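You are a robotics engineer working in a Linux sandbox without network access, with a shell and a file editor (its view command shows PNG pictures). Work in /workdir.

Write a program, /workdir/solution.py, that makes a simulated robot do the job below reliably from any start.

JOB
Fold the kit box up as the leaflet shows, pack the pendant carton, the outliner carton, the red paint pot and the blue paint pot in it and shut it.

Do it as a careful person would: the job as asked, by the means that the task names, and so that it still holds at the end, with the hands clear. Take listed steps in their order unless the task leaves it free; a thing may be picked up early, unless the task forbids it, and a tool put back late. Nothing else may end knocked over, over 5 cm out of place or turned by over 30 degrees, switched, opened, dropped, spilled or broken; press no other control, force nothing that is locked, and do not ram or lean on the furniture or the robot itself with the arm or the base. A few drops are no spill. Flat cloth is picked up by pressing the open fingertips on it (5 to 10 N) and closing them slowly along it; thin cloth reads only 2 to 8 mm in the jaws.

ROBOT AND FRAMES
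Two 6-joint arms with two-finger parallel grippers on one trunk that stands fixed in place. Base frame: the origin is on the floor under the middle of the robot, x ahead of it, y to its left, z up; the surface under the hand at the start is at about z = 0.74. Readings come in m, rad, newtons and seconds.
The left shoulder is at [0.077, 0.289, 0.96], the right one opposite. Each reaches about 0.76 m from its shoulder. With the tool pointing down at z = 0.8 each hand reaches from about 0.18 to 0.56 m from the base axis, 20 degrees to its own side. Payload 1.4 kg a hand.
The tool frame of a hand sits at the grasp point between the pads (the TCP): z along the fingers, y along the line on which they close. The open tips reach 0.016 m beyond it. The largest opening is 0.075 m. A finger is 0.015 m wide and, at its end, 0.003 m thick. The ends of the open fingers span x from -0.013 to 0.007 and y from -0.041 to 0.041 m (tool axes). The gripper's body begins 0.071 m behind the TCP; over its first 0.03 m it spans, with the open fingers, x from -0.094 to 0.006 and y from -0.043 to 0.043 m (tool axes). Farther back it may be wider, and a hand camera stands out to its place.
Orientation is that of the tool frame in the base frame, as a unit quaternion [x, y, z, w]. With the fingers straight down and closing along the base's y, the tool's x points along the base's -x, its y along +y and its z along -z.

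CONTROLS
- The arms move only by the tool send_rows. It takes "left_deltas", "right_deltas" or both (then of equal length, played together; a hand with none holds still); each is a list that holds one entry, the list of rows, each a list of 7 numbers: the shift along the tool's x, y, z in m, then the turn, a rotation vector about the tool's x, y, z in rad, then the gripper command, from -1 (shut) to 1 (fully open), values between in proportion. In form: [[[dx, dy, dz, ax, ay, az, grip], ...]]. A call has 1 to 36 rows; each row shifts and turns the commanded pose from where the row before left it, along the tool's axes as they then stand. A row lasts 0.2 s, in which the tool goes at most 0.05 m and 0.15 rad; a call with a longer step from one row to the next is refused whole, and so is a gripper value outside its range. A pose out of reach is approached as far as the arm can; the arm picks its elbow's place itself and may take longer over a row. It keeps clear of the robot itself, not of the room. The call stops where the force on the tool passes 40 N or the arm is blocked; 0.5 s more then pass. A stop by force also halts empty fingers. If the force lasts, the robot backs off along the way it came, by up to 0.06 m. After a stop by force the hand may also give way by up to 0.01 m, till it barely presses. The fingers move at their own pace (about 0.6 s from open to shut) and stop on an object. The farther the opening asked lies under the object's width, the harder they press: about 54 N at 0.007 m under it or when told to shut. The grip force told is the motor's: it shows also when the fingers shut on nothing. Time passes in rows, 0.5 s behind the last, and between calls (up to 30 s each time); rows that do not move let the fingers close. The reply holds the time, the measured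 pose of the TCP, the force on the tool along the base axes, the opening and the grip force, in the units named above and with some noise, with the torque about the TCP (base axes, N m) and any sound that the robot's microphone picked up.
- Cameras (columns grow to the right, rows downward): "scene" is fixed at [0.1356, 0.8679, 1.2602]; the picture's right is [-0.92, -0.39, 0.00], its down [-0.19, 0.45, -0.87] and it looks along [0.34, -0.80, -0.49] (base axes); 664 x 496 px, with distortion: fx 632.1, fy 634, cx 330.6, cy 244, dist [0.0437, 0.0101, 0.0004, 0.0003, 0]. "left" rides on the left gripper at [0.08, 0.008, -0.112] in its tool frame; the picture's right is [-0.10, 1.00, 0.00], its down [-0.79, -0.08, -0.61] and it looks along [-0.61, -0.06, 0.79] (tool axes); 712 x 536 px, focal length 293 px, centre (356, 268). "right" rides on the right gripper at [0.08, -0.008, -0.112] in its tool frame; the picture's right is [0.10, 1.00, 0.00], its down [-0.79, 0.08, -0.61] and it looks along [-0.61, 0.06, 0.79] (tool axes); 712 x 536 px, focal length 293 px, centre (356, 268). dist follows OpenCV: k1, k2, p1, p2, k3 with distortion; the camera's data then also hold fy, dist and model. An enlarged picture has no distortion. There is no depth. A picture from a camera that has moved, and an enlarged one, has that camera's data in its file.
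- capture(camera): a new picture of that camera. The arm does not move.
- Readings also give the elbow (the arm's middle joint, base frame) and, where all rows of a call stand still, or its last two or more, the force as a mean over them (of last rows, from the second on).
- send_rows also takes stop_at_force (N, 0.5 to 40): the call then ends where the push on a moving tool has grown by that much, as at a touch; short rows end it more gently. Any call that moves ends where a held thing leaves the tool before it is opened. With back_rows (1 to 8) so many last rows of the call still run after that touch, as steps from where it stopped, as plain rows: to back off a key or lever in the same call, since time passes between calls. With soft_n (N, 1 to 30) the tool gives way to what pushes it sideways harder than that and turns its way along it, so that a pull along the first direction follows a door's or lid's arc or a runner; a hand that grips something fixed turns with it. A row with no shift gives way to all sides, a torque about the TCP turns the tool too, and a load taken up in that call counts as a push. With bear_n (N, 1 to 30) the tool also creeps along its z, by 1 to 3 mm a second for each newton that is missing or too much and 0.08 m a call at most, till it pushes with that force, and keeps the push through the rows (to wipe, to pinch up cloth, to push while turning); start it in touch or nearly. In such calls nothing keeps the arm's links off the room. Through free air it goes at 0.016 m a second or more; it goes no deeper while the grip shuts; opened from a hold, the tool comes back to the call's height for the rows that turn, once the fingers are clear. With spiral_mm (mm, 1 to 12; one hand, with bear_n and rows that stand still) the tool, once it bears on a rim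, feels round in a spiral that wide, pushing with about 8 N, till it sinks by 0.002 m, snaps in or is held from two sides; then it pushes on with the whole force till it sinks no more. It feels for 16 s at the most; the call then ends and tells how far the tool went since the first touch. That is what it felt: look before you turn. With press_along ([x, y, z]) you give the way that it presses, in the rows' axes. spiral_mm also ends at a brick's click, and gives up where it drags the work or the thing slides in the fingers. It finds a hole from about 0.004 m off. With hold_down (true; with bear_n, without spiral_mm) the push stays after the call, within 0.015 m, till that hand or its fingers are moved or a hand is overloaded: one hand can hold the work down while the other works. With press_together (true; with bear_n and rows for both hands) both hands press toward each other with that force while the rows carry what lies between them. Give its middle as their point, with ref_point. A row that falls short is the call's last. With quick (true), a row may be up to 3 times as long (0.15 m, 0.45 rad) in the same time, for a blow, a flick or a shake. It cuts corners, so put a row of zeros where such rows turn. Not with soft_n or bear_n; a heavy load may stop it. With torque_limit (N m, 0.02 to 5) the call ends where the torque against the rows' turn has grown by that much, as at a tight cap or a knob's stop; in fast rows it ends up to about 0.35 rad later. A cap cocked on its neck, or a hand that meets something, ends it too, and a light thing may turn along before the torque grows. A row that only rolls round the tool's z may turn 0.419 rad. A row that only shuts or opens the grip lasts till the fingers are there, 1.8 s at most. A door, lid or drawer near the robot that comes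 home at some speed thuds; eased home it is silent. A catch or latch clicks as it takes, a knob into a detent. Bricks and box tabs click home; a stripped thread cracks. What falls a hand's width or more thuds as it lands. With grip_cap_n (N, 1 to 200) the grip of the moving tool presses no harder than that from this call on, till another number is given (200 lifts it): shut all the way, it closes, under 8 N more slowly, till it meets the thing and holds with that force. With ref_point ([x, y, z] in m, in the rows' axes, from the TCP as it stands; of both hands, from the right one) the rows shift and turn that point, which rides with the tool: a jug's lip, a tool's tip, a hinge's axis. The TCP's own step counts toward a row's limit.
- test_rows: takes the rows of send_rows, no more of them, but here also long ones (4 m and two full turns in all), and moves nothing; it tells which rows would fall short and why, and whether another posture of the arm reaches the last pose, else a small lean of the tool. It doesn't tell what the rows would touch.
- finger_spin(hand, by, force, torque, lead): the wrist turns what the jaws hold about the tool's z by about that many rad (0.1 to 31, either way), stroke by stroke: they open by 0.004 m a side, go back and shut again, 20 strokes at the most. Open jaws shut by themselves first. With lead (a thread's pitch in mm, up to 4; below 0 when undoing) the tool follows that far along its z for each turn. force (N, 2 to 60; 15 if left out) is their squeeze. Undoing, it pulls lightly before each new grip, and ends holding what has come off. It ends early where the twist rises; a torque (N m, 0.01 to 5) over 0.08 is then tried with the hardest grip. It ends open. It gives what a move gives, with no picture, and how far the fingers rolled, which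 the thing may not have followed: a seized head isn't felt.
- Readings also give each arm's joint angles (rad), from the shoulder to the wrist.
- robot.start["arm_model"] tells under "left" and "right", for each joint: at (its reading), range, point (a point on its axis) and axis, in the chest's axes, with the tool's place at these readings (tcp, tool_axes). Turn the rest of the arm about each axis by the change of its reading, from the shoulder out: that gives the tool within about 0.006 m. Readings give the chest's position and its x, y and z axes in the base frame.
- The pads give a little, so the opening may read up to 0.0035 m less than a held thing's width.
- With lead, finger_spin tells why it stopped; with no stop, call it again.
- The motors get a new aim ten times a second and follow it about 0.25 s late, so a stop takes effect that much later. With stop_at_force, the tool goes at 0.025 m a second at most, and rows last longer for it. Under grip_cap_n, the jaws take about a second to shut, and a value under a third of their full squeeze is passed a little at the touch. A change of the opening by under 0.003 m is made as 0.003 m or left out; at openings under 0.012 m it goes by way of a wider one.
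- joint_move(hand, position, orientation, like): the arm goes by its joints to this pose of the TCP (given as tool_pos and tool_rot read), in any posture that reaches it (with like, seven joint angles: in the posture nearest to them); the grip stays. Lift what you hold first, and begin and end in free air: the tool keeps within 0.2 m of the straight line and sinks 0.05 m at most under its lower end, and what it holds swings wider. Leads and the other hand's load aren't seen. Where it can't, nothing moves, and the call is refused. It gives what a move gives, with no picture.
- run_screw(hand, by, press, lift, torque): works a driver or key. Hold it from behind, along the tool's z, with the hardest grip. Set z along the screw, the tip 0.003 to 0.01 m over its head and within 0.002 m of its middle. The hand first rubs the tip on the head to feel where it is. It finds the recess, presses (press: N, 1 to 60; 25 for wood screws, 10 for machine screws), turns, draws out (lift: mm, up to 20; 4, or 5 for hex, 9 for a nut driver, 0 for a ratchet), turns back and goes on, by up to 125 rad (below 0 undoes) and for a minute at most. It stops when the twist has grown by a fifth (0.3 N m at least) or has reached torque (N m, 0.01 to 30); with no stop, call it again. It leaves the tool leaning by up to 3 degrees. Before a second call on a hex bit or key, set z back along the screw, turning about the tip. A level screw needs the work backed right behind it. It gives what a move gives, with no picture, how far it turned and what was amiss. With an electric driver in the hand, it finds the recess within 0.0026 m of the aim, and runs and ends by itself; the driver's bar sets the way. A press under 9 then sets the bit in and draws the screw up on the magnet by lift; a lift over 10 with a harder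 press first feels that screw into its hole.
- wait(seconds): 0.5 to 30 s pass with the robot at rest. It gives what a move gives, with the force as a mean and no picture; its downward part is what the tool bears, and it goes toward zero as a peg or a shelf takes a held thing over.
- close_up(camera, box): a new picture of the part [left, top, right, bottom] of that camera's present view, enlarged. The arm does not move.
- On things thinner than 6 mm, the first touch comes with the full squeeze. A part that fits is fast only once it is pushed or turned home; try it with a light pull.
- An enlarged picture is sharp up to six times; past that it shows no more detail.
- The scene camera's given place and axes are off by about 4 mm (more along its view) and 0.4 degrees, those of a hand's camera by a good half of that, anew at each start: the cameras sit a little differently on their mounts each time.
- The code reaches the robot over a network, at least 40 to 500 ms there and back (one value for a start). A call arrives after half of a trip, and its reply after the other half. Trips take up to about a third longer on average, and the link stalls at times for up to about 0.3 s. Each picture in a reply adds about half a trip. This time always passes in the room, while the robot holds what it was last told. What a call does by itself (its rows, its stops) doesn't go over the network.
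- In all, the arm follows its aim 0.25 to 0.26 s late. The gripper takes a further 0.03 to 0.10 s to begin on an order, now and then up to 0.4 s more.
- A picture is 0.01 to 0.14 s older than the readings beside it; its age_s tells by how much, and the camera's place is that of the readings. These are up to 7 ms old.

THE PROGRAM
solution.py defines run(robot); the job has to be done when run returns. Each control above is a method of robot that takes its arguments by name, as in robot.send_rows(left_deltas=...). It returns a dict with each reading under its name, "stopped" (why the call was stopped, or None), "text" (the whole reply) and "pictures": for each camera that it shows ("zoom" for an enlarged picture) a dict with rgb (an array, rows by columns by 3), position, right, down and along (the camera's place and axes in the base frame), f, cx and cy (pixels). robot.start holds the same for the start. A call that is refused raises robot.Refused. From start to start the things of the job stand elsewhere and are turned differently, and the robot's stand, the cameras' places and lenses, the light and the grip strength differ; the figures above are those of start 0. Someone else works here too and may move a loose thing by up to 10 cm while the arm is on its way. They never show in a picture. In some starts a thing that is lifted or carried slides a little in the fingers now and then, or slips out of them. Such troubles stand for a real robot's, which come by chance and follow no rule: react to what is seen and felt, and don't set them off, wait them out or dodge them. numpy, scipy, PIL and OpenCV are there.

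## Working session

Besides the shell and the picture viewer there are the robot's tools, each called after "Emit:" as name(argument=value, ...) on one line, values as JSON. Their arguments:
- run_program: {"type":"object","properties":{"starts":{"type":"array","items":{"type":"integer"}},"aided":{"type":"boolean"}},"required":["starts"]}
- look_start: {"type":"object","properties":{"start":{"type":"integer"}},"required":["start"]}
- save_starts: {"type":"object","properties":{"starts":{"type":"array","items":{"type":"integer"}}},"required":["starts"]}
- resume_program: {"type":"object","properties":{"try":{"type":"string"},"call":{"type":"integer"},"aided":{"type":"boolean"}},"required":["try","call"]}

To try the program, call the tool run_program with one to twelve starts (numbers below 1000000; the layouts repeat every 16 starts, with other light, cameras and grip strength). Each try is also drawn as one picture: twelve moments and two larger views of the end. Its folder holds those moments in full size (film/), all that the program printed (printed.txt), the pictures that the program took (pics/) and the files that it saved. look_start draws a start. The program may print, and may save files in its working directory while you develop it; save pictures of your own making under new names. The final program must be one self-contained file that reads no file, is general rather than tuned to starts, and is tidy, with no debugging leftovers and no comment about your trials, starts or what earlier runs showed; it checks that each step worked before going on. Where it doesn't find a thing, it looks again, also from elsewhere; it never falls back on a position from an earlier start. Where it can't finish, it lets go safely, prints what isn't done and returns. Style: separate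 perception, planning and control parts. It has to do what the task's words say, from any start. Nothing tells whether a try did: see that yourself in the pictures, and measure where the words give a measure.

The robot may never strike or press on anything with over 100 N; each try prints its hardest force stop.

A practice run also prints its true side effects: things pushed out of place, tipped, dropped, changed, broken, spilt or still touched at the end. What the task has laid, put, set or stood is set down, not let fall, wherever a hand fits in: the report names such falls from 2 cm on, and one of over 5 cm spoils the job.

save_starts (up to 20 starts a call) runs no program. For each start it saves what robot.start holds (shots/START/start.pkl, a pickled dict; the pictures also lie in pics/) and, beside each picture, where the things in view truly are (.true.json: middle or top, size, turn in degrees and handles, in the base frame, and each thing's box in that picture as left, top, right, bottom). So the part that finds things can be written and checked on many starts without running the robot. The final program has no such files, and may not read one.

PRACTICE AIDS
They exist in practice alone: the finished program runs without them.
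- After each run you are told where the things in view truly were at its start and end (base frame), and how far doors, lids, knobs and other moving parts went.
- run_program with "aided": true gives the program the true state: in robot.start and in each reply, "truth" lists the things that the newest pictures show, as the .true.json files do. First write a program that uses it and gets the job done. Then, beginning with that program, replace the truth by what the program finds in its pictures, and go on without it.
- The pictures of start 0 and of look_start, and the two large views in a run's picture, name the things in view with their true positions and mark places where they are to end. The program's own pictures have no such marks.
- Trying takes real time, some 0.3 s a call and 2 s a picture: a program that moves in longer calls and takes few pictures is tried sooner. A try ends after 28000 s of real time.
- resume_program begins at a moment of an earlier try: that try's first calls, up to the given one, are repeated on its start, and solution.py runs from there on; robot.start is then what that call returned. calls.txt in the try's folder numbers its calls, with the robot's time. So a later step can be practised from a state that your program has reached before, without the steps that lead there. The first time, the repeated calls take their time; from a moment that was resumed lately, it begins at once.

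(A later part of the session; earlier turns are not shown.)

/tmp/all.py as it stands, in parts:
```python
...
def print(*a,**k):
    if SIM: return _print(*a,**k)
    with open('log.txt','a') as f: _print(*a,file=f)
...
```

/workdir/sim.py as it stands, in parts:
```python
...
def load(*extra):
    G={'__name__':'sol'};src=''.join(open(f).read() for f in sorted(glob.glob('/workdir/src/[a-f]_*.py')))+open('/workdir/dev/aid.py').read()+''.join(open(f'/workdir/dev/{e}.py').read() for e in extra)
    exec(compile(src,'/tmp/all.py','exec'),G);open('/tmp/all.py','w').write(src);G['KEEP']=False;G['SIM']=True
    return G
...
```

```bash
cd /workdir && sed -n 421,780p src/d_planning.py
```

```text
def plan_alone(arm, room, way, x=0.0, **around):
    """A way across for one given hand."""
    paths, costs = ways_across(room.box, way, x)
    scores = rate_paths(arm, room, paths, **around) - costs
    return Push(arm.name, paths[scores.argmax()], None, scores.max())


def on_inner_wall(wall, slope, reach, above=0.0):
    """y and z of a point of the inner wall, with the front wall and the inner wall at these slopes."""
    return (-81.5 - 59.8 * cosd(wall) - reach * cosd(slope) - above * sind(slope),
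            CARD / 2 + 59.8 * sind(wall) + reach * sind(slope) - above * cosd(slope))


FRONT_PARTS = family("front") + ["front ear+", "front ear-"]


def plan_raise(arms, room):
    """The jaws take the inner wall and lift the front wall by it."""
    first = room.box.angles["top"] + room.box.angles["inner"]

    def row(wall, slope, reach, opening, force=0.0, dwell=0.0):
        return (*on_inner_wall(wall, slope, reach), slope - 90, opening, 0, force * sind(wall), force * cosd(wall), dwell)

    edge, height = on_inner_wall(0, min(first, 60), 50)
    low = max(height - 24, 6)
    way = [(edge - 22, z, -30, 62, -1, 0, 0, 0) for z in (70, low)] + [(edge + 2, low, -30, 48, -1, 0, 0, 0)]
    way += [row(0, 60, 22, 24, 0.1), row(0, 60, 22, 0, 0.1), row(2, 90, 22, 0, 0.1, 7)]
    way += [row(wall, 90 + wall * 0.25, 22, 0, 3) for wall in (15, 30, 45, 60)]
    way += [row(72, 108, 22, 0, 2.5, 7), row(44, 95, 22, 0), row(44, 95, 22, 44), row(44, 95, 80, 44)]
    return plan_across(arms, room, way, [(x, y) for y in (25, 42, 55) for x in (0, -30, 30)], FRONT_PARTS)


def plan_roll(arms, room):
    """One finger pushes the front wall upright and rolls the inner wall over; then the jaws pinch both."""
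    wall, knee = room.box.angles["front"], room.box.angles["top"] + room.box.angles["inner"]

    def row(wall, knee, opening, force, reach=36.0, above=3.0):
        slope = wall + knee
        return (*on_inner_wall(wall, slope, reach, above), np.interp(slope, (190, 250), (-20, -2)), opening, 1,
                force * np.interp(slope, (100, 180, 240), (1, 0, -0.3)), force * np.interp(slope, (100, 160), (0, -1)), 0)

    y, z, *rest = start = row(wall, knee, 55, 0, 24, 20)
    way = [(y, z + 55, *rest), start]  # near the crease at first, or the inner wall would give way too soon
    way += [row(angle, knee + give, 55, force, 21, 4) for angle, give, force
            in ((min(wall + 12, 64), 2, 1), (70, 4, 1.5), (84, 6, 2.5), (93, 8, 3))]
    way += [row(*each) for each in ((92, 72, 55, 2.5, 30), (91, 92, 55, 3.5), (91, 112, 52, 4), (90, 135, 46, 4), (88, 155, 38, 4))
            if each[1] > knee + 12]
    way += [(-78, 15, -2, 24, 0, 0, 0, 0), (-78, 15, -2, 0, 0, 0, 0, 0)]
    return plan_across(arms, room, way, [(x, y) for y in (65, 108, 160) for x in (0, -35, 35)], FRONT_PARTS, -46, (-22,))


@dataclass
class Latch:
    roll: Push
    press: Goal
    score: float


def plan_latch(arms, room):
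    roll = plan_roll(arms, room)
    if roll.score < 0:
        return Latch(roll, Goal(), roll.score)
    box = room.box.folded(ROLLED)
    ridge = box.at(np.sign(box.R[0, 0]) * 56, -74.5, 59.5)
    turns, leans = downward_turns(10, (-10, -5, 0, 5, 10))
    across = np.abs(turns[:, :, 0] @ box.R[:, 1]) > 0.75  # the fingertips' long side finds the narrow top
    choose = plan_hold(arms[HANDS[roll.hand == "left"]], replace(room, box=box), ridge[None], (turns[across], leans[across]), 32)
    press, score = choose(swept_spheres(arms[roll.hand], roll.path[-1:]), roll.score)
    return Latch(roll, replace(press, tip=TIP), score)


LID_PARTS = family("back")


def on_lid(wall, lid, reach, depth=0.0):
    """y and z of a point that rides with the lid: reach from its crease, depth toward its inner side."""
    slope = wall + lid
    return (81.5 + 53 * cosd(wall) + reach * cosd(slope) - depth * sind(slope),
            CARD / 2 + 53 * sind(wall) + reach * sind(slope) + depth * cosd(slope))


def plan_lift_lid(arms, room):
    """The jaws take the flap and lift the lid and the back wall by it."""
    first, flap = room.box.angles["back"], room.box.angles["flap"]

    def row(wall, lid, reach, opening, force=0.0, dwell=0.0):
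        lean = np.clip(90 - wall - lid - flap, -20, 32)
        bent = 90 - lean - wall - lid if force else flap
        return (*on_lid(wall, lid, 155 + reach * cosd(bent), reach * sind(bent)), lean, opening, 0,
                -force * sind(wall), force * cosd(wall), dwell)

    way = [row(first, 0, 90, 44), row(first, 0, 23, 44), row(first, 0, 23, 0), row(first, 3, 23, 0, 0.5)]
    way += [row(wall, 7, 23, 0, 1) for wall in (12, 26, 40, 52, 64) if wall > first] + [row(76, 6, 23, 0, 1, 18)]
    way += [row(58, 4, 23, 0, 0.3), row(40, 0, 23, 0), row(40, 0, 23, 44), row(40, 0, 65, 44)]
    return plan_across(arms, room, way, [(x, y) for y in (-10, 10, -30) for x in (0, -25, 25)], LID_PARTS)


SHUT = {"back": 88, "lid": 93, "flap": 86, "wing+": 92, "wing-": 92}
AJAR = 64.0  # the lid's angle at which the wings are in the tray and the flap is still over it


@dataclass
class Shutting:
    """The rear hand pushes the lid over while the fore hand stops the box. Then the rear hand stops the box
    with one finger and lowers the lid with the other, while the fore hand tucks the flap in."""
    stop: Push
    over: Push
    back_off: Push
    tuck: Push
    lower: Push
    press: Push

    @property
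    def score(self):
        return min(self.over.score, self.tuck.score)

    def flap_strokes(self, box):
        """The goals that bend the flap in from where it is seen to be."""
        path = ways_across(box, bending_way(*(box.angles[name] for name in ("back", "lid", "flap"))))[0][0]
        return [replace(goal, R=self.tuck.path[0].R) for goal in path]


def on_flap(wall, lid, flap, force, reach=29.0, off=0.0):
    """A row for shut fingers that push on the flap's outer face."""
    slope = wall + lid + flap
    place = on_lid(wall, lid, 153.5 + reach * cosd(flap) + (3 + off) * sind(flap), reach * sind(flap) - (3 + off) * cosd(flap))
    return (*place, -35, 0, 0, -force * sind(slope), force * cosd(slope), 0)


def flap_edge(box):
    """y and z of the flap's free edge."""
    wall, lid, flap = (box.angles[name] for name in ("back", "lid", "flap"))
    return on_lid(wall, lid, 153.5 + 43 * cosd(flap), 43 * sind(flap))


def bending_way(wall, lid, flap):
    """The fingers start near the flap's edge and creep toward its crease, so that they do not drag the lid down."""
    last = 272 - wall - min(lid, 68)
    return [on_flap(wall, lid, flap, 0, 34, 12)] + [on_flap(wall, min(lid, 68), flap + share * (last - flap), force, reach)
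                                                    for share, force, reach in ((0.1, 0.5, 34), (0.55, 1.5, 32), (1, 3, 29))]


def plan_shut(arms, room):
    box = room.box
    rear, fore = (arms[name] for name in (HANDS if box.R[1, 1] > 0 else HANDS[::-1]))
    wall, lid, flap = (box.angles[name] for name in ("back", "lid", "flap"))

    def push(wall, lid, reach, force, off=0.0, stopping=0.0):
        slope = wall + lid
        depth, lean = np.interp(slope, (110, 155), (-4.5, -2)), np.interp(slope, (50, 100, 155, 180), (38, 32, 35, 22))
        return (*on_lid(wall, lid, reach, depth - off), lean, np.interp(slope, (25, 70), (15, 67)), -1,
                -force * sind(slope) - stopping, force * cosd(slope), 0)

    y, z, _, *rest = start = push(wall, lid, 132, 0, 28)
    way = [(y + 28, z + 25, 30, *rest), start, push(wall + 6, lid + 3, 132, 1)]
    way += [push(angle, max(lid, 6), reach, 1) for angle, reach in ((60, 128), (73, 105), (86, 78)) if angle > wall + 10]
    way += [push(91, angle, 58, 3) for angle in (15, 28, 40, 49, 57, AJAR) if angle > lid]
    lowering = [push(90, angle, 58, 3.5, 0, stopping) for angle, stopping in zip((67, 71, 75, 79, 85), (3, 3, 3, 3, 2))]
    whole = plan_alone(rear, room, way + lowering, 20, ignore=LID_PARTS + ["back ear+", "back ear-"])

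    stop = [(y, z, -35, 0, 0, 0, 0, 0) for y, z in ((-120, 75), (-100, 40), (-86, 40))]
    back_off = [(-135, z, -35, 0, 0, 0, 0, 0) for z in (60, 110)]
    tuck = [on_flap(90, angle, 182 - angle, 3) for angle in (67, 71, 74, 77)]
    press = [(-100, 95, -35, 0, 0, 0, 0, 0), (-60, 105, -15, 0, 0, 0, 0, 0), (-55, 66, -15, 0, 0, 0, -2, 0),
             (-55, 55, -15, 0, 0, 0, -7, 18), (-60, 110, -15, 0, 0, 0, 0, 0)]
    parts = stop, back_off, tuck, press, bending_way(90, AJAR, flap)
    front = plan_alone(fore, replace(room, box=box.folded({"back": 90, "lid": AJAR})), sum(parts, []), ignore=LID_PARTS + FRONT_PARTS)
    goals = iter(front.path)
    stop, back_off, tuck, press = (replace(front, path=list(itertools.islice(goals, len(part)))) for part in parts[:4])
    return Shutting(stop, replace(whole, path=whole.path[:len(way)]), back_off, tuck, replace(whole, path=whole.path[len(way):]), press)


# --- Moving the box ----------------------------------------------------------------------

def stations(room, x, y, yaw):
    """Places for the box around a preferred one, the nearest first. They are mirrored if its lid is on the right."""
    offsets = block_points((0, -15, 15, -30, 30, 45, 60), (0, -25, 25, -50, 50, 80), (0, -12, 12, -24, 24, 36, 48))
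    for dx, dy, turned in offsets[np.argsort(np.linalg.norm(offsets / (15, 25, 12), axis=1), kind="stable")]:
        place = (x + dx, -y - dy, 180 - yaw - turned) if room.box.lid_right else (x + dx, y + dy, yaw + turned)
        if room.footing(room.box.moved(*place)) >= 0:
            yield room.box.moved(*place)


def plan_slide(arms, room, target):
    """The best way to pinch a raised side and slide the box straight to the target."""
    box, plans = room.box, [Push("", [], None, -np.inf)]
    for name, sign in (("side+", 1), ("side-", -1)):
        slope, paths, costs = np.clip(box.angles[name], 62, 90), [], []
        if box.angles[name] < 50:
            continue
        for place, flip, aside in itertools.product((0, 45, -45), (90, -90), (-25, -12, 0, 12, 25)):
            R = turn(Y, sign * (90 - slope)) @ turn(X, aside) @ tool_turn(flip)

            def goal(share, reach, opening):
                at = box.toward(target, share)
                return Goal(at.at(sign * (76.5 + reach * cosd(slope)), place, 2.5 + reach * sind(slope)), at.R @ R, TIP,
                            opening, speed=12)

            paths.append([goal(0, 90, 44), goal(0, 30, 44), goal(0, 30, 0), goal(0, 30, 0)]
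                         + [goal(share, 30, 0) for share in np.linspace(0, 1, 7)[1:]] + [goal(1, 30, 44), goal(1, 90, 44)])
            costs.append(0.004 * abs(aside))
        for hand, arm in arms.items():
            scores = np.minimum(rate_paths(arm, room, [path[:3] for path in paths], ignore=[name]),
                                rate_paths(arm, replace(room, box=None, items={}), paths)) - costs
            plans.append(Push(hand, paths[scores.argmax()], None, scores.max()))
    return max(plans, key=lambda plan: plan.score)


def swept(box, target):
    return [box.toward(target, share) for share in np.linspace(0, 1, int(box.apart(target) / 15) + 2)]


def plan_stage(arms, room, target):
    """The place nearest to the target that the box can be slid to in one go, and how."""
    box = room.box
    stages = [box.toward(target, *shares) for shares in itertools.product((1, 0.6, 0.3, 0), repeat=2) if any(shares)]
    for stage in sorted(stages, key=target.apart):
        if min(map(room.footing, swept(box, stage))) >= min(room.footing(box) - 2, -8) and abs(wrapped(stage.yaw - box.yaw)) < 50:
            plan = plan_slide(arms, room, stage)
            if plan.score > 0.3:
                return stage, plan
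    raise Trouble("the box cannot be slid to where the hands can work on it")


# --- Moving the items --------------------------------------------------------------------

PADS = TIP + vec(-4, 0, -10)  # where the fingers take an item
HOVER = 50.0


@dataclass
class Transfer:
    hand: str = ""
    item: Item = None
    target: Item = None
    grasp: np.ndarray = None  # the tool's orientation in the item's frame
    height: float = 0.0  # of the pads over the item's bottom
    width: float = 0.0
    score: float = -np.inf

    def goal(self, item, above=0.0, play=None):
        return Goal(item.at(0, 0, self.height + above), turn(Z, item.yaw) @ self.grasp, PADS,
                    None if play is None else min(self.width + play, MAX_OPENING), speed=10)


def plan_transfer(arms, room, others, item, targets, costs):
    """How to take an item to one of the targets, each of which has a cost."""
    yaws = range(0, 360, 30 if not item.label else 90 if item.size[0] == item.size[1] else 180)
    ways = block_points(yaws, (0, 12, 24, 34, 42, -12, -24, -34), (0, 8, -8))
    grasps = turn(Z, ways[:, 0]) @ DOWN @ turn(X, ways[:, 2]) @ turn(Y, -ways[:, 1])
    corners = np.array([fingertip(side, item.size[1], edge) - PADS for side in (1, -1) for edge in (6, -7)])
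    heights = 4 - (grasps[:, 2] @ corners.T).min(1)
    awkward = 0.005 * np.abs(ways[:, 1] - 5) + 0.04 * np.abs(ways[:, 2]) + room.whims(len(ways))
    room, best = replace(room, floor=TABLE - 10), Transfer()

    def rate(arm, place, play, chosen):
        p, R = place.origin + heights[chosen, None] * Z, turn(Z, place.yaw) @ grasps[chosen]
        return np.minimum(*(ease(arm, room, p + above * Z, R, PADS, min(item.size[1] + play, MAX_OPENING), working=False,
                                 ignore=[item.name], others=others[arm.name] + (0, 0, 0, 20), room_for=9.0)
                            for above in (0, HOVER + 25)))

    for hand, arm in arms.items():
        taking = rate(arm, item, 16, slice(None))
        chosen = np.argsort(awkward - taking)[:min(40, (taking > 0.1).sum())]
        for target, cost in zip(targets, costs) if len(chosen) else ():
            if 1.4 - cost > best.score:
                scores = np.minimum(taking[chosen], rate(arm, target, 8, chosen))
                scores = np.where(scores > 0.1, scores + 0.5, scores - 9) - awkward[chosen] - cost
                if scores.max() > best.score:
                    i = chosen[scores.argmax()]
                    best = Transfer(hand, item, target, grasps[i], heights[i], item.size[1], scores.max())
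    return best


def level_distance(points, cloud):
    return sphere_distance(points * (1, 1, 0), np.column_stack([cloud[:, :2], np.zeros((len(cloud), 2))]))


def free_spots(room, item, boxes):
    """Places on the table for an item, clear of the box at all of some places. Gives their costs, too, the least first."""
    spots = block_points(np.arange(230, 660, 20), np.arange(-500, 560, 20), (TABLE,))
    gaps = [(room.table.support(spots) - 35) * 2, room.scenery_distance(spots) - 60,
            level_distance(spots, np.vstack([box.cloud()[::3] for box in boxes])) - item.size[0] / 2 - 30]
    gaps += [other.distance(spots) - item.size[0] / 2 - 12 for other in room.items.values() if other.name != item.name]
    gap = np.min(gaps, 0)
    reach = np.linalg.norm(np.abs(spots[:, :2]) - (380, 300), axis=1)
    costs = (np.linalg.norm(spots - item.origin, axis=1) + 2 * reach - 8 * np.minimum(gap, 30)) / 2000
    order = [i for i in np.argsort(costs) if gap[i] > 0]
    return spots[order], costs[order] - costs[order].min(initial=9.0)


def plan_clearing(arms, room, others, item, boxes):
    """How to set an item aside."""
    spots, costs = free_spots(room, item, boxes)
    for batch in (slice(8), slice(8, 80, 6), slice(80, None, 20)):
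        options = [(replace(item, origin=spot, yaw=item.yaw + turned), cost + abs(turned) / 1000)
                   for spot, cost in zip(spots[batch], costs[batch]) for turned in (0, 45, -45, 90, -90)]
        plan = plan_transfer(arms, room, others, item, *zip(*options)) if options else Transfer()
        if plan.score > 0:
            break
    return plan


PULL = 9.0


def plan_pull(arms, room, others, item):
    """For an item that the jaws cannot take where it is: the shut fingers press on its top and draw it away."""
    ways = block_points(range(0, 360, 30), (0, 20, 35, 50, 62), range(0, 360, 30))
    turns = turn(turn(Z, ways[:, 0]) @ X, ways[:, 1]) @ turn(Z, ways[:, 2]) @ DOWN
    bare = replace(room, items={name: other for name, other in room.items.items() if name != item.name})
    top, best = item.at(0, 0, item.size[2]), Push("", [], None, -np.inf)
    near = [spot for spot in free_spots(room, item, [room.box])[0] if 40 < np.linalg.norm(spot - item.origin) < 95]
    for spot in near[:6]:
        rims = np.linspace(0, spot - item.origin, 6)[1:, None] + item.rim()
        if bare.clearance(rims, 0.0, working=False).min() < 1:
            continue
        for hand, arm in arms.items():
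            points = top + STANDOFF * Z, top, top + spot - item.origin
            scores = np.min([ease(arm, bare, p, turns, lowest_tip(turns), 0, -PULL * Z, others=others[hand]) for p in points], 0)
            scores = np.where(scores > 0.1, scores + 0.5, scores - 9) - 0.006 * ways[:, 1] - room.whims(len(ways))
            if scores.max() > best.score:
                R = turns[scores.argmax()]
                best = Push(hand, [Goal(p, R, lowest_tip(R), 0.0) for p in points], None, scores.max())
        if best.score > 0:
            break
    return best


SLOTS = {"pendant carton": (-25, 34, 0), "outliner carton": (33, 30, 90),
         "red paint pot": (-28, -28, 0), "blue paint pot": (27, -41, 0)}


def leeway(box, item):
    """How far an item is from where the wings and the flap will come down, and from the back wall."""
    rim = box.local(item.rim())[:, :2]
    return np.minimum(rim - (-67, -66), (67, 79) - rim).min()


def plan_packing(arms, room, others, item):
    """An item goes to its slot, or a little beside it if that leaves more room to its neighbours."""
    def slotted(item, aside=0 * X):
        x, y, yaw = SLOTS[item.name]
        return replace(item, origin=room.box.at(*(vec(-x if room.box.lid_right else x, y, CARD) + aside)), yaw=room.box.yaw + yaw)

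    def spacing(aside):
        target = slotted(item, aside)
        gaps = [other.distance(target.rim()).min() for other in neighbours]
        return min(*gaps, leeway(room.box, target) + 3, 9) - 0.2 * np.linalg.norm(aside)

    neighbours = [other if other.origin[2] > TABLE else slotted(other) for other in room.items.values() if other.name != item.name]
    target = slotted(item, max(block_points(*[range(-10, 11, 2)] * 2, (0,)), key=spacing))
    step = 30 if not item.label else 90 if item.size[0] == item.size[1] else 180
    targets = [replace(target, yaw=target.yaw + turned) for turned in range(0, 360, step)]
    return plan_transfer(arms, room, others, item, targets, [0.0] * len(targets))
```

```bash
cd /workdir && cat dev/aid.py && cat ov.sh && cat t/s1.py t/ed.py && ls t runs | tail -120 | tr '\n' ' '
```

```text
# ---- development harness ----
import pickle,time,traceback
np.set_printoptions(precision=1,suppress=True,linewidth=200)
NAMES={'right side':'side+','left side':'side-','right front ear':'front ear+','left front ear':'front ear-','right back ear':'back ear+','left back ear':'back ear-','front wall':'front','wall top':'top','inner wall':'inner','back wall':'back','lid':'lid','right lid wing':'wing+','left lid wing':'wing-','lid flap':'flap'}
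SHORT=lambda n:''.join(w[0] for w in n.rstrip('+-').split())+n[-1] if n[-1] in '+-' else n
_print=print
def print(*a,**k):
    if SIM: return _print(*a,**k)
    with open('log.txt','a') as f: _print(*a,file=f)
KEEP=True;VERB=set();WATCH=[];UNTIL=None;SIM=False;NOW=['']
I=lambda v:np.round(v).astype(int)
class Spy:
    "counts calls, keeps truth, pictures and the state for resuming"
    def __init__(s,robot,start=None):
        s.r=robot;s.start=start or robot.start;s.Refused=getattr(robot,'Refused',RuntimeError);s.n=0;s.time=0;s.things={};s.ang={};s.shots=[];s.marks={};s.rig=None;s.eat(robot.start);s.log=[];s.k=0
    def eat(s,r):
        s.fresh={}
        for t in r.get('truth',[]):
            s.things[t['name']]=t
            if 'now' in t: s.fresh[NAMES[t['name'][8:]]]=t['now']
        s.ang.update(s.fresh)
    def __getattr__(s,k):
        def f(**kw):
            r=getattr(s.r,k)(**kw);s.n+=1;s.time=r.get('time_s',0) or s.time
            if r.get('heard'): print('SOUND',s.n,r['heard'])
            if r.get('stopped'): print('STOP',s.n,r['stopped'][:90])
            if k in('capture','close_up'):
                s.eat(r);pic=dict(list(r['pictures'].values())[0]);pic['rgb']=cv2.imencode('.png',pic['rgb'])[1] if KEEP and k=='capture' and pic['rgb'] is not None else None
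                s.shots.append(dict(n=s.n,cam=kw['camera'],pic=pic,truth=r.get('truth'),ang=dict(s.ang),fresh=dict(s.fresh),q={h:x.q for h,x in s.rig.hands.items()},ws={h:x.opening for h,x in s.rig.hands.items()},step=NOW[0]))
            return r
        return f
    def box(s):
        t=s.things['kit box'];return Box(turn(Z,t['yaw']),vec(t['centre'][0]*1e3,t['centre'][1]*1e3,740),{**dict.fromkeys(PANELS,0.),**s.ang})
    def mark(s,name):
        g=s.rig;g.room.misses=();s.marks[name]=dict(n=s.n,task=name,order=s.order,ang=dict(s.ang),things=dict(s.things),room=pickle.dumps(plain(g.room)),tracker=(g.tracker.state,g.tracker.covariance),clicks=g.link.clicks,readings={k:v for k,v in g.link.readings.items() if k[:4] in('left','righ')},hands={h:{k:v for k,v in vars(x).items() if k not in('link','arm')} for h,x in g.hands.items()})
    def save(s): pickle.dump(dict(shots=s.shots,marks=s.marks,log=s.log,start={**s.start,'pictures':{c:{k:v for k,v in p.items() if k!='rgb'} for c,p in s.start['pictures'].items()}}),open('data.pkl','wb'))
def plain(o):
    if hasattr(o,'__dataclass_fields__'): return ('@',type(o).__name__,{k:plain(v) for k,v in vars(o).items()})
    if isinstance(o,dict): return {k:plain(v) for k,v in o.items()}
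    return o
def unplain(o):
    if isinstance(o,tuple) and len(o)==3 and isinstance(o[0],str) and o[0]=='@': return globals()[o[1]](**{k:unplain(v) for k,v in o[2].items()})
    if isinstance(o,dict): return {k:unplain(v) for k,v in o.items()}
    return o
def restore(job,S):
    rig=job.rig;SPY.n=S['n'];SPY.ang=S['ang'];SPY.things=S['things'];vars(rig.room).update(vars(unplain(pickle.loads(S['room']))));rig.tracker.adopt(*S['tracker']);rig.link.clicks=S['clicks']
    for h,d in S['hands'].items(): vars(rig.hands[h]).update(d)
def run(robot):
    global SPY
    S=globals().get('STATE');SPY=Spy(robot,S and S['start']);job=Job(SPY);SPY.rig=job.rig;t0=time.time()
    try:
        if S: restore(job,S);job.rig.link.readings.update(S['readings']);job.rig.link.readings.update(robot.start)
        else: job.take_stock();print('table',I(job.room.table.origin[:2]),job.room.table.yaw,*[n[:3]+str(I(i.origin[:2])) for n,i in job.room.items.items()])
        tasks=job.tasks();SPY.order=[w for w,_ in tasks]
        if S: tasks.sort(key=lambda t:S['order'].index(t[0]) if t[0] in S['order'] else SPY.order.index(t[0]));tasks=tasks[[w for w,_ in tasks].index(S['task']):];SPY.order=S['order']
        for what,action in tasks:
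            SPY.mark(what);NOW[0]=what;print(f'== {what} (call {SPY.n}, t {SPY.time:.0f}, real {time.time()-t0:.0f})')
            if UNTIL and UNTIL in what: break
            job.room.start_afresh();action()
        else: print('DONE')
    except Trouble as e: print('TROUBLE',e)
    except Exception: print(traceback.format_exc())
    try:
        job.rig.withdraw()
        for h in job.rig.hands.values(): job.rig.park(h)
    except Exception as e: print('parking',e)
    print('end call',SPY.n,'t %.0f'%SPY.time)
    if not SIM: SPY.save()
def zoom(P,half=130):
    cam=SPY.start['pictures']['scene'];d=np.array(P)/1e3-cam['position'];z=d@np.array(cam['along'])
    u=cam['f']*(d@np.array(cam['right']))/z+cam['cx'];v=cam['f']*(d@np.array(cam['down']))/z+cam['cy'];r=half/1e3*cam['f']/z
    u=np.clip(u,r,664-r);v=np.clip(v,r*.75,496-r*.75)
    SPY.close_up(camera='scene',box=[float(x) for x in(u-r,v-r*.747,u+r,v+r*.747)])
def hook(owner,name,before=None,after=None):
    g=globals();orig=g[name] if owner is None else getattr(owner,name)
    def f(*a,**k):
        if before: before(*a,**k)
        r=orig(*a,**k)
        if after: after(r,*a,**k)
        return r
    g.__setitem__(name,f) if owner is None else setattr(owner,name,f)
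def desc(R):
    z=-R[:,2];L=exp_rot(np.cross(Z,z)/max(np.linalg.norm(np.cross(Z,z)),1e-9)*np.arccos(np.clip(z[2],-1,1)));Y0=L.T@R@DOWN.T
    return '(%.0f %.0f,%.0f)'%(np.degrees(np.arctan2(Y0[1,0],Y0[0,0])),*np.degrees(np.arcsin(z[:2])))
verb=lambda:any(v in NOW[0] for v in VERB)
def angles(B,names): return ' '.join(f"{SHORT(n)}={B.angles[n]:.0f}"+(f"/{SPY.fresh[n]:.0f}" if n in SPY.fresh else f"/({SPY.ang[n]:.0f})" if n in SPY.ang else '') for n in names)
SHARES=[]
def _see0(T,view,radius=24): SPY.shots[-1].setdefault('see',[]).append(dict(before=(T.state,T.covariance),radius=radius)) if SPY.shots else 0
def _scan(T,views,loose): SPY.shots[-1].setdefault('scan',[]).append(dict(before=(T.state,T.covariance),n=len(views),loose=loose)) if SPY.shots else 0
hook(Tracker,'scan',_scan)
def _see1(r,T,view,*a,**k): SHARES.append('-' if r is None else '%.0f'%(r*100))
hook(Tracker,'see',_see0,_see1)
def _insp(r,rig,box,creases=()):
    B=rig.room.box;e=B.origin[:2]-SPY.box().origin[:2] if 'kit box' in SPY.things and SPY.fresh else ''
    print('  box',I(B.origin[:2]),I(B.yaw),I(e) if len(e) else '',angles(B,[n for n in CREASES if n in creases or abs(B.angles[n]-SPY.fresh.get(n,B.angles[n]))>5]),'|',*SHARES[-14:]);SHARES.clear()
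hook(Rig,'inspect',None,_insp)
hook(Rig,'sight',None,lambda r,*a,**k:SHARES.append(SHARES.pop()+'[%.0f]'%np.linalg.norm(r)) if SHARES else 0)
def _lev(lv,*a): l=lv.lever;print('  lever',l.hand,I(lv.rig.room.box.local(l.foot)[:2]),l.side,l.lean,l.most,'%.2f'%l.score)
hook(Levering,'arrive',_lev)
TR=[]
def _land(lv,roll,inset): n=lv.lever.fold.name;TR[:]=['    %s i%.0f:'%(angles(lv.rig.room.box,[n]).split('=')[1],inset)]
hook(Levering,'land',lambda *a:(PROBE.clear(),_land(*a)))
hook(Levering,'press',None,lambda r,lv,*a,**k:TR.append('%.0f/%.0f/%.0f'%(lv.hand.opening,lv.hand.squeeze,np.linalg.norm(lv.hand.link.readings[lv.hand.name+'_contact_force']))))
def _pr(r,lv,roll,*a,**k):
    if not PROBE: return
    h=lv.hand;t=lv.lever.tip(h.opening);TR[-1]='%.1f'%(h.where(t*(1,-1,1))[2]-h.where(t)[2]-h.opening*sind(roll))
PROBE=[]
hook(Levering,'press',None,_pr);hook(Levering,'probe',lambda *a:PROBE.append(1),lambda r,*a:(PROBE.clear(),TR.append('r%.1f'%r)))
hook(Levering,'bite',None,lambda r,lv,*a:TR.append('b%.0f/%.0f'%(lv.hand.opening,lv.hand.squeeze)))
hook(Levering,'leave',lambda *a:print(*TR))
hook(Rig,'withdraw',lambda *a:print('    withdraw',*TR) if TR else 0);hook(Levering,'leave',None,lambda *a:TR.clear())
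def true_tool(rig,h,names=()):
    "tool pose in the box frame, from a picture"
    T=rig.tracker;keep=T.state,T.covariance;v=rig.view(h);B=T.box().folded({n:SPY.fresh[n] for n in names if n in SPY.fresh});T.expect(B,5,2)
    T.reset(T.ERRORS[h.name][Arm.LOCAL],GIVE*-h.arm.torques(h.q,h.force,h.tip),.02);st,_,met=T.fit(v,T.state,(24,16,10,6,4,3));p,R=h.arm.true_pose(v.q,st[T.ERRORS[h.name]]);B=T.box(st);T.adopt(*keep)
    return B.local(p),B.R.T@R,B,met.mean() if len(met) else 0
def _press(r,lv,roll,*a,**k):
    if not verb(): return
    h=lv.hand;l=lv.lever;names=[n for n in CREASES if n in NOW[0]];p,R,B,m=true_tool(lv.rig,h,names);w=h.opening;out=lv.rig.room.box.R.T@l.out
    a,b=p+R@l.tip(w),p+R@(l.tip(w)*(1,-1,1));f=lv.rig.room.box.local(l.fold.foot(lv.rig.room.box,l.place,0));Rr=h.arm.true_pose(h.q-GIVE*h.arm.torques(h.q,h.force,h.tip))[1]
    print(f'    r{roll:.0f} read {np.degrees(np.arcsin(-l.side*Rr[2,1])):.1f} true {np.degrees(np.arcsin(-l.side*R[2,1])):.1f} w{w:.1f} f{h.squeeze:.1f} anchor out {(a-f)@out:.1f} z {a[2]:.1f} free out {(b-f)@out:.1f} z {b[2]:.1f} slid {(B.origin-lv.rig.room.box.origin)@l.out:.0f} F',I(h.link.readings[h.name+'_contact_force']),'%.0f%%'%(100*m),*['%.0f'%SPY.fresh.get(n,-99) for n in names])
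hook(Levering,'press',None,_press)
def _push(pu,*a): p=pu.plan;print('  push',p.hand,'%.2f'%p.score,desc(p.path[1].R),desc(p.path[len(p.path)//2].R),*(['hold',I(pu.box.local(p.holder.p)[:2]),desc(p.holder.R)] if p.holder else []))
hook(Pushing,'hold_down',_push);hook(Pushing,'stop_with',_push)
def _step(r,pu,goal):
    if not verb(): return
    h=pu.hand;B=pu.box;zoom(h.where()-10*Z,120);W=WATCH or [n for n in CREASES if SPY.fresh.get(n,0)>3]
    print('   ',I(B.local(goal.p)),'e',I(B.local(h.where())-B.local(goal.p+pu.shift)),'F',I(h.pushing()@B.R),'sl',I((pu.slid()@B.R)[:2]),I(B.local(SPY.box().origin)[:2]),' '.join(f"{SHORT(n)}={SPY.fresh[n]:.0f}" for n in W if n in SPY.fresh))
hook(Pushing,'step',None,_step)
hook(None,'slide_box',lambda rig,p:print('  slide',p.hand,'%.2f'%p.score,I(rig.room.box.local(p.path[1].p)),'by',I(p.path[-2].p-p.path[1].p)[:2]))
def _car(c): p=c.plan;print('  carry',p.item.name[:4],p.hand,'%.2f'%p.score,I(p.item.origin[:2]),desc(p.goal(p.item).R),'->',I(p.target.origin),desc(p.goal(p.target).R))
hook(Carrying,'run',_car)
def _item(r,view,item,*a):
    t=SPY.things.get(item.name);print('    seen',r and (I(r.origin-item.origin)[:2],I(r.yaw-item.yaw)),'w%.1f'%view.opening,*(['true',I(np.array(t['centre'])*1e3-item.origin-item.size[2]/2*Z),t['tilt']] if t else []))
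hook(None,'measure_item',None,_item)
def _sq(r,la,cap):
    if not verb(): return
    h,o=la.hand,la.holder;B=la.box;zoom(B.at(0,-78,40),110);F=lambda x:I(-np.array(x.link.readings[x.name+'_contact_force'])@B.R)
    print('    cap',cap,'w%.1f S%.0f'%(h.opening,h.squeeze),'pin',I(B.local(h.where())),F(h),'oth',np.round(B.local(o.where()),1),I(o.force[2]),I(o.pushing()@B.R),F(o),'lag',I(np.linalg.norm(o.arm.pose(o.command)[0]-o.arm.pose(o.q)[0])),'box',I(B.local(SPY.box().origin)[:2]),' '.join(f"{SHORT(n)}={SPY.fresh[n]:.0f}" for n in('front','top','inner','side+','side-') if n in SPY.fresh))
hook(Latching,'squeeze',None,_sq);hook(Latching,'pinch',None,lambda r,la:_sq(r,la,'pinched'))
hook(Latching,'press_home',lambda la:print('    press',desc(la.press.R)))
hook(None,'pull_item',lambda rig,p,it:print('  pull',it.name[:4],p.hand,'%.2f'%p.score,I(it.origin[:2]),desc(p.path[0].R),'->',I(p.path[2].p[:2])))
def _meas(r,cl,ang): print('    ajar',I(cl.box.local(r.origin)[:2]),I(r.origin[:2]-SPY.box().origin[:2]),angles(r,['back','lid','flap']),'edge',I(np.array(flap_edge(r))),SHARES[-1])
hook(Closing,'measure',None,_meas)
def _sw(r,h,*a):
    if np.abs(h.lag()).max()>.025: print('    lag',h.name,np.round(h.lag()*1e3))
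hook(Hand,'swing',None,_sw);hook(Hand,'regain',lambda h:print('    regain',h.name,np.round(h.lag()*1e3)))
for d in $(ls -dv runs/$1_*); do echo "# $d $(grep -c . $d/log.txt) $(tail -1 $d/log.txt)"; awk '/^==/{s=$0; sub(/ \(.*/,"",s)} /Trying again|TROUBLE|Traceback|Error|DONE|STOP|regain|SOUND.*thud/{ if ($0 !~ /left the tool/) print "   ",s,":",substr($0,1,130)}' $d/log.txt; done
import sys;sys.path.insert(0,'/workdir')
from sim import *
from multiprocessing import Pool
G=load();globals().update({k:v for k,v in G.items() if k[0]!='_' and k not in('load','run')})
st=pickle.load(open('/workdir/shots/9/start.pkl','rb'));A={h:Arm(h,st) for h in HANDS}
def box(x,y,yaw,ang): return Box(turn(Z,yaw),vec(x,y,740)).folded(ang)
def f(c):
    name,x,y,yaw=c
    return plan_ear(A,Room(box(x,y,yaw,{'side+':78,'side-':78,'inner':46})),name).score
def desc(R):
    z=-R[:,2];L=exp_rot(np.cross(Z,z)/max(np.linalg.norm(np.cross(Z,z)),1e-9)*np.arccos(np.clip(z[2],-1,1)));Y0=L.T@R@DOWN.T
    return '(%.0f %.0f,%.0f)'%(np.degrees(np.arctan2(Y0[1,0],Y0[0,0])),*np.degrees(np.arcsin(z[:2])))
if __name__=='__main__':
  for x in (360,400):
    for name in('front ear-','front ear+','back ear-','back ear+'):
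        t=time.time();B=box(x,37,0,{'side+':78,'side-':78,'inner':46});p=plan_ear(A,Room(B),name)
        print(x,name,p.hand,'%.2f'%p.score,'%.1fs'%(time.time()-t),*[desc(g.R) for g in p.path],'hold',B.local(p.holder.p),desc(p.holder.R))
def why(arm,room,path,ignore=(),others=None):
    out=[]
    for g in path:
        q=arm.true_joints(g.p-g.R@g.tip,g.R);mg=np.nan_to_num(np.minimum(q-arm.limits[0],arm.limits[1]-q),nan=-9)
        if mg.min()<.1: out.append('far' if mg.min()<-8 else 'q%d:%.2f'%(mg.argmin()+1,mg.min()));continue
        m,r=arm.spheres(q,g.grip or 0);m=m[FINGER_ENDS:];r=r[FINGER_ENDS:]
        c={'table':m[:,2]-740,'body':room.body_distance(m)+5}
        if room.box is not None: c|={n:room.box.distance(m,[k for k in PANELS if k!=n]) for n in PANELS if n not in ignore}
        if others is not None: c['other']=sphere_distance(m,others)
        k=min(c,key=lambda k:(c[k]-r).min());v=(c[k]-r).min();out.append('.' if v>10 else '%s#%d:%.0f'%(k,(c[k]-r).argmin()+FINGER_ENDS,v))
    return ' '.join(out)
def spy_paths():
    orig=G['plan_push']
    def pp(arms,room,paths,costs,places,ignore,*a):
        for h in HANDS:
            for p in paths[1::2]+paths[2::5]: print(h[0],desc(p[0].R),why(arms[h],room,p,ignore)[:200])
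        return orig(arms,room,paths,costs,places,ignore,*a)
    G['plan_push']=pp
def room_of(B,corner=(200,-550),yaw=0): return Room(B,table=Table(vec(*corner,740),yaw))
def marked(run,task):
    "arms and room at a mark of a real run"
    D=pickle.load(open(f'/workdir/runs/{run}/data.pkl','rb'));S=[v for k,v in D['marks'].items() if task in k][0]
    def un(o):
        if isinstance(o,tuple) and len(o)==3 and isinstance(o[0],str) and o[0]=='@': return G[o[1]](**{k:un(v) for k,v in o[2].items()})
        return {k:un(v) for k,v in o.items()} if isinstance(o,dict) else o
    arms={h:Arm(h,D['start']) for h in HANDS};T=Tracker(arms);T.adopt(*S['tracker'])
    return arms,un(pickle.loads(S['room'])),D
def sub(f,a,b):
    s=open(f).read();assert s.count(a)==1,(f,a,s.count(a));open(f,'w').write(s.replace(a,b))
def between(f,a,b,new):
    s=open(f).read();i=s.index(a);j=s.index(b,i) if b else len(s);open(f,'w').write(s[:i]+new+s[j:])
B,C,D,E,F=('/workdir/src/'+n for n in('b_models.py','c_perception.py','d_planning.py','e_control.py','f_job.py'))
AID='/workdir/dev/aid.py'
048_start3 048_start6 048_start9 049_start0 049_start12 049_start2 049_start4 049_start6 049_start9 050_start0 050_start9 051_start0 051_start6 051_start9 052_start0 052_start13 052_start2 052_start9 053_start0 054_start1 054_start12 054_start2 054_start4 054_start9 055_start0 055_start1 055_start10 055_start11 055_start14 055_start15 055_start2 055_start3 055_start4 055_start6 055_start8 055_start9 056_start2 057_start10 057_start11 057_start12 057_start13 057_start14 057_start15 057_start17 057_start19 057_start2 057_start5 057_start7 057_start8 058_start7 059_start7 060_start7 061_start7 062_start7 063_start10 063_start16 063_start18 063_start19 063_start20 063_start21 063_start22 063_start23 063_start24 063_start25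 063_start26 063_start27  t: a1.py a2.py a3.py b1.py b2.py b3.py c1.py c2.py c3.py c4.py e58.py ed.py fb.py fb2.py fr.py i1.py l1.py ov2.py ovl.py p1.py p10.py p11.py p12.py p2.py p3.py p4.py p5.py p6.py p7.py p8.py p9.py r1.py rp.py s1.py s2.py s3.py s4.py s5.py t1.py t2.py t3.py t4.py t5.py t6.py t7.py t8.py t9.py v1.py v2.py v3.py w1.py w2.py 
```

```bash
cd /workdir && cut -c1-230 runs/063_start24/log.txt | head -70
```

```text
table [ 240 -580] 0 pen[ 545 -276] out[ 332 -345] red[ 410 -348] blu[ 473 -438]
== lifting the side+ (call 32, t 70, real 45)
  lever right [56 50] -1 -12 30 0.97
    -0/-0 i14: 75/0/17 -0.2 0.3 -0.2 -0.6 0.5 1.5 r-1.6 b70/10 69/8/26 54/6/23
    14/16 i16: 74/0/19 b70/7 67/8/24 63/7/26 56/6/25
    27/28 i20: 74/0/17 b70/6 60/6/25 46/0/26 33/0/26
  box [435  78] 164 [-1 -3] s+=59/58 | - 99 93 98 94 98 98 95 98[1] 98 98 99 98 96
== folding the side+ (call 92, t 227, real 107)
  carry outl right 1.42 [ 332 -345] (-100 2,12) -> [ 570 -400  740] (-55 -7,10)
    seen (array([-6, -3]), np.int64(2)) w43.6 true [ 0 -2  0] 0
    lag right [ -1.  14. -34.  15.   1.  -3.]
    seen (array([-3,  0]), np.int64(0)) w36.4 true [0 1 0] 0
  carry red  right 1.48 [ 410 -348] (60 -0,-0) -> [ 490 -380  740] (60 -0,-0)
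    seen (array([-2,  2]), np.int64(0)) w55.1 true [-3  1  0] 0
    seen (array([-1, -2]), np.int64(0)) w46.8 true [ 0 -1  0] 0
  slide left 1.00 [91  0 29] by [ -67 -143]
  box [379 -37] -180 [ 0 -1]  | 97[1] 96 98
  lever right [49 50] -1 0 36 1.07
STOP 151 stopped in row 3 (right hand): the held thing left the tool; the commanded pose is now the
    59/58 i27: 63/0/17 51/0/23 44/0/25 37/0/25 27/0/26 20/1/24 13/0/19
    regain right [ -3.  -1. -15.  33. -16.   2.]
  box [387 -38] 179 [-10  -1] s+=80/72 | 98[0] 94 75
== lifting the side- (call 162, t 391, real 168)
  carry pend right 1.41 [ 545 -276] (-40 -18,15) -> [ 610 -300  740] (-40 -18,15)
    seen (array([-2,  2]), np.int64(-4)) w67.7 true [1 1 0] 0
    seen (array([ 5, -2]), np.int64(0)) w59.8 true [ 6 -1  0] 0
  carry red  right 1.48 [ 489 -382] (30 -0,-0) -> [ 410 -480  740] (30 -0,-0)
    seen (array([0, 0]), np.int64(0)) w53.6 true [1 1 0] 0
    seen (array([ 3, -1]), np.int64(0)) w46.8 true [5 0 0] 0
  slide left 1.00 [81  0 32] by [-13 -20]
  box [382 -39] -167 [-3  0]  | 98[3] 92 95
  lever left [-56 -50] -1 -8 30 0.82
    regain left [  3. -20.  47. -20.  -1.  -2.]
    0/0 i14: 75/0/21 0.1 -0.3 0.1 0.3 0.2 0.9 1.7 r-2.4 b67/13 67/11/20 56/5/19
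    13/14 i15: 75/0/21 b64/8 60/9/20 57/7/21 51/6/17
    22/23 i18: 75/0/21 b64/8 60/7/19 56/6/19 51/6/20
    33/32 i22: 74/0/19 b55/3 43/0/21 30/0/20 16/4/18
  box [371 -47] -166 [-1  0] s-=79/78 | 97[2] 99 99 99 94 96 100
== folding the side- (call 289, t 658, real 266)
  lever left [-50 -50] -1 -10 30 0.77
    80/78 i27: 46/0/19 34/0/21 30/0/20 27/0/21 22/4/20 17/4/21 14/5/21
  box [370 -48] -165 [-2  0] s-=80/80 | 92[0] 96 99
== lifting the inner (call 312, t 712, real 287)
  slide left 1.00 [86  0 31] by [-1 29]
  box [370 -39] 180 [-1  1]  | 92[1] 97 99
  lever left [  12 -130] -1 -12 36 1.17
    0/-0 i4: 63/0/18 0.7 0.4 0.4 0.3 0.6 0.8 1.6 2.2 r-3.1 b52/14 52/13/27 51/7/28
    11/12 i18: 75/0/20 b58/13 54/12/28 53/6/26 50/10/27
    27/26 i18: 72/0/20 b49/3 35/0/25 28/0/27 35/0/27
  box [369 -41] 179 [-1  1] inner=53/52 | 96[0] 97 98 97 99 99
== folding the back ear+ (call 381, t 865, real 345)
  push right 0.60 (-75 -10,-0) (-60 -0,-0) hold [  0 -40] (-30 -0,18)
  box [369 -41] 179 [-1  1] be+=93/93 | 98[0] 98[0] 97 99
== folding the back ear- (call 411, t 941, real 384)
  push right 0.64 (-45 10,-0) (-75 -0,-0) hold [   0 -108] (30 -0,-0)
  box [369 -42] 180 [-1  0] be-=90/88 | 98[1] 99[2] 98 93
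== folding the front ear+ (call 441, t 1015, real 427)
  push left 0.75 (-90 -10,10) (0 -0,-0) hold [  0 108] (-30 -0,-0)
  box [371 -40] 180 [1 2] fe+=87/85 | 95[1] 99[3] 98 95
== folding the front ear- (call 476, t 1107, real 488)
  push left 0.68 (60 10,10) (60 -0,-0) hold [  0 108] (-30 -0,-0)
  box [369 -40] 179 [-1  2] fe-=87/87 | 92[2] 99[4] 97 96
== raising the front wall (call 511, t 1193, real 545)
  slide left 1.00 [85  0 31] by [  6 -65]
  box [ 378 -127] 166 [0 1]  | 93[2] 99 96
  push left 0.63 (-4 -27,32) (-16 -36,2) hold [-30  25] (60 -0,-35)
  box [ 377 -128] 166 [-1  0] front=39/(0) inner=50/50 | 95[2] 98[3] 98 97
== latching the front wall (call 553, t 1292, real 600)
  push left 0.94 (-10 -17,23) (-10 -17,23) hold [  0 108] (-90 -0,-0)
  box [ 378 -129] 166 [0 1] front=55/56 top=9/2 inner=47/53 | 89[1] 92[0] 97 97
```

```bash
cd /workdir && cut -c1-230 runs/063_start24/log.txt | sed -n 71,100p; for d in runs/063_*; do echo "# $d"; awk '/^==/{s=$0} /  box/{ if (s ~ /folding the side/) print }' $d/log.txt | cut -c1-100; done; python3 - <<'E'
import pickle,glob,numpy as np
for d in sorted(glob.glob('/workdir/runs/063_*')):
    D=pickle.load(open(d+'/data.pkl','rb'))
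    out=[]
    for k,m in D['marks'].items():
        if 'ear' in k or 'front wall' in k or 'inner' in k:
            r=pickle.loads(m['room'])[2]['box'][2]['angles']
            out.append('%s %.0f/%.0f %.0f/%.0f'%(k.split('the ')[1][:9],r['side+'],m['ang'].get('side+',-1),r['side-'],m['ang'].get('side-',-1)))
    print(d[-7:],' | '.join(out))
E
```

```text
  push left 0.88 (-10 -17,24) (-10 -17,24) hold [  0 108] (-90 -0,-0)
  box [ 379 -130] 166 [0 0] front=55/56 top=9/2 inner=46/53 | 92[1] 98[1] 95 97
  push left 0.90 (-10 -17,24) (-10 -17,24) hold [  0 108] (-60 -0,-0)
  box [ 377 -131] 166 [-2  0] front=65/66 top=7/2 inner=47/53 fe-=85/92 | 91[1] 99[1] 90 95
  push left 0.90 (-11 -16,24) (-11 -16,24) hold [  0 108] (-60 -0,-0)
  box [ 379 -131] 165 [-1  0] front=72/74 top=9/1 inner=47/53 fe-=86/95 | 92[1] 97[1] 98 97
  push left 0.85 (-11 -16,24) (-11 -16,24) hold [  0 108] (-60 -0,-0)
  box [ 380 -130] 165 [1 1] front=61/62 top=6/12 inner=72/89 fe+=91/104 fe-=86/102 | 94[1] 98[2] 97 88
  push left 0.79 (-11 -16,24) (-11 -16,24) hold [  0 108] (-60 -0,-0)
  box [ 380 -131] 165 [0 1] front=72/74 inner=77/76 fe+=90/96 fe-=86/96 | 97[1] 90[3] 96 96
  push left 0.88 (-11 -16,24) (-11 -16,24) hold [  0 108] (-90 -0,-0)
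  box [ 380 -132] 165 [0 0] front=73/74 inner=87/82 fe+=91/96 fe-=86/96 | 92[1] 94[1] 98 96
  push left 0.78 (-11 -16,24) (-12 -17,22) hold [  0 108] (-60 -0,-0)
  box [ 381 -132] 165 [0 1] front=38/38 inner=96/93 fe+=88/78 fe-=88/78 | 92[1] 95[0] 94 96
TROUBLE latching the front wall did not work
end call 806 t 1827
# runs/063_start10
  box [316 186] 77 [-1  5] s+=83/83 | 98[1] 97 96
  box [317 191] 78 [-1  2] s-=83/82 | 95[1] 99 100
# runs/063_start16
  box [397 137] -17 [0 4] s-=83/82 | 98[1] 91 91
  box [352  48] -15 [2 0] s+=81/81 | 97[0] 92 93
# runs/063_start18
  box [329  23] 6 [7 3] s+=72/71 | 96[1] 87 93
  box [328  23] 5 [6 2] s+=81/81 | 92[1] 96 90
  box [381  43] 13 [8 0] s-=84/84 | 99[1] 98 99
# runs/063_start19
  box [472 113] 11 [-5  1] s-=85/82 | 97[1] 94 76
  box [348  51] -16 [-1  2] s+=84/83 | 96[1] 90 93
# runs/063_start20
  box [309 164] -6 [3 4] s+=82/82 | 97[1] 92 99
  box [372  43] -1 [3 5] s-=81/81 | 96[0] 98 94
# runs/063_start21
  box [488 153] 12 [0 3] s-=82/81 | 95[1] 96 95
  box [361  50] -13 [1 5] s+=82/81 | 99[1] 92 94
# runs/063_start22
  box [428  57] 32 [-3  2] s-=82/81 | 100[1] 98 96
  box [417  51] 33 [-4  2] s+=83/82 | 96[1] 100 99
# runs/063_start23
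  box [464 153] -1 [ 0 -2] s-=82/81 | 96[1] 100 93
  box [349  11] 13 [ 1 -2] s+=82/81 | 99[0] 99 97
# runs/063_start24
  box [379 -37] -180 [ 0 -1]  | 97[1] 96 98
  box [387 -38] 179 [-10  -1] s+=80/72 | 98[0] 94 75
  box [370 -48] -165 [-2  0] s-=80/80 | 92[0] 96 99
# runs/063_start25
  box [338  38] 1 [2 2] s+=82/81 | 98[0] 95 93
  box [371  37] -12 [ 1 -1] s-=82/82 | 99[0] 96 97
# runs/063_start26
  box [317 185] 77 [-1  6] s+=82/82 | 99[1] 98 96
  box [321 193] 78 [1 2] s-=83/82 | 96[1] 98 97
# runs/063_start27
  box [452 182] 39 [-1 -1] s-=83/83 | 98[0] 94 97
  box [357  64] 13 [3 2] s+=82/81 | 95[1] 99 99
start10 inner 82/82 83/82 | back ear+ 83/82 82/82 | back ear- 76/75 82/82 | front ear 76/75 75/75 | front ear 84/83 76/75 | front wal 84/83 83/83 | front wal 84/83 82/83
start16 inner 81/81 80/79 | back ear+ 81/81 80/80 | back ear- 76/75 79/80 | front ear 74/75 80/77 | front ear 83/82 78/77 | front wal 82/81 84/82 | front wal 82/81 81/82
start18 inner 81/80 84/84 | back ear+ 81/80 83/84 | back ear- 75/72 83/84 | front ear 73/72 77/76 | front ear 82/81 77/76 | front wal 82/81 85/84 | front wal 81/81 84/84
start19 inner 84/83 82/80 | back ear+ 83/82 81/80 | back ear- 78/76 80/80 | front ear 79/76 77/75 | front ear 85/84 76/75 | front wal 85/83 83/82 | front wal 84/84 82/82
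start20 inner 81/81 81/81 | back ear+ 81/81 80/81 | back ear- 77/75 81/81 | front ear 77/75 77/76 | front ear 83/82 76/76 | front wal 84/82 81/81 | front wal 83/82 81/81
start21 inner 82/81 80/80 | back ear+ 82/81 79/80 | back ear- 78/76 79/80 | front ear 81/76 79/77 | front ear 84/82 78/77 | front wal 83/82 82/82 | front wal 83/82 80/81
start22 inner 83/82 81/81 | back ear+ 84/82 79/81 | back ear- 76/74 81/80 | front ear 76/74 75/74 | front ear 83/82 77/75 | front wal 83/82 82/82 | front wal 83/82 82/82
start23 inner 82/81 80/80 | back ear+ 81/81 80/80 | back ear- 74/73 80/80 | front ear 75/73 78/78 | front ear 82/82 78/78 | front wal 82/82 82/82 | front wal 82/81 80/81
start24 inner 72/71 80/80 | back ear+ 71/71 80/80 | back ear- 69/67 81/80 | front ear 69/67 76/74 | front ear 73/73 75/74 | front wal 73/73 82/80 | front wal 72/72 81/80
start25 inner 80/80 82/82 | back ear+ 81/80 81/81 | back ear- 77/74 81/81 | front ear 75/74 76/76 | front ear 82/81 77/76 | front wal 83/81 83/82 | front wal 83/81 82/82
start26 inner 81/81 83/82 | back ear+ 82/81 82/82 | back ear- 76/75 82/82 | front ear 76/75 77/77 | front ear 84/82 77/77 | front wal 84/82 83/83 | front wal 83/82 82/83
start27 inner 82/81 82/81 | back ear+ 82/81 80/81 | back ear- 75/73 80/81 | front ear 75/73 80/79 | front ear 82/82 79/80 | front wal 83/81 83/83 | front wal 82/81 83/83
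```

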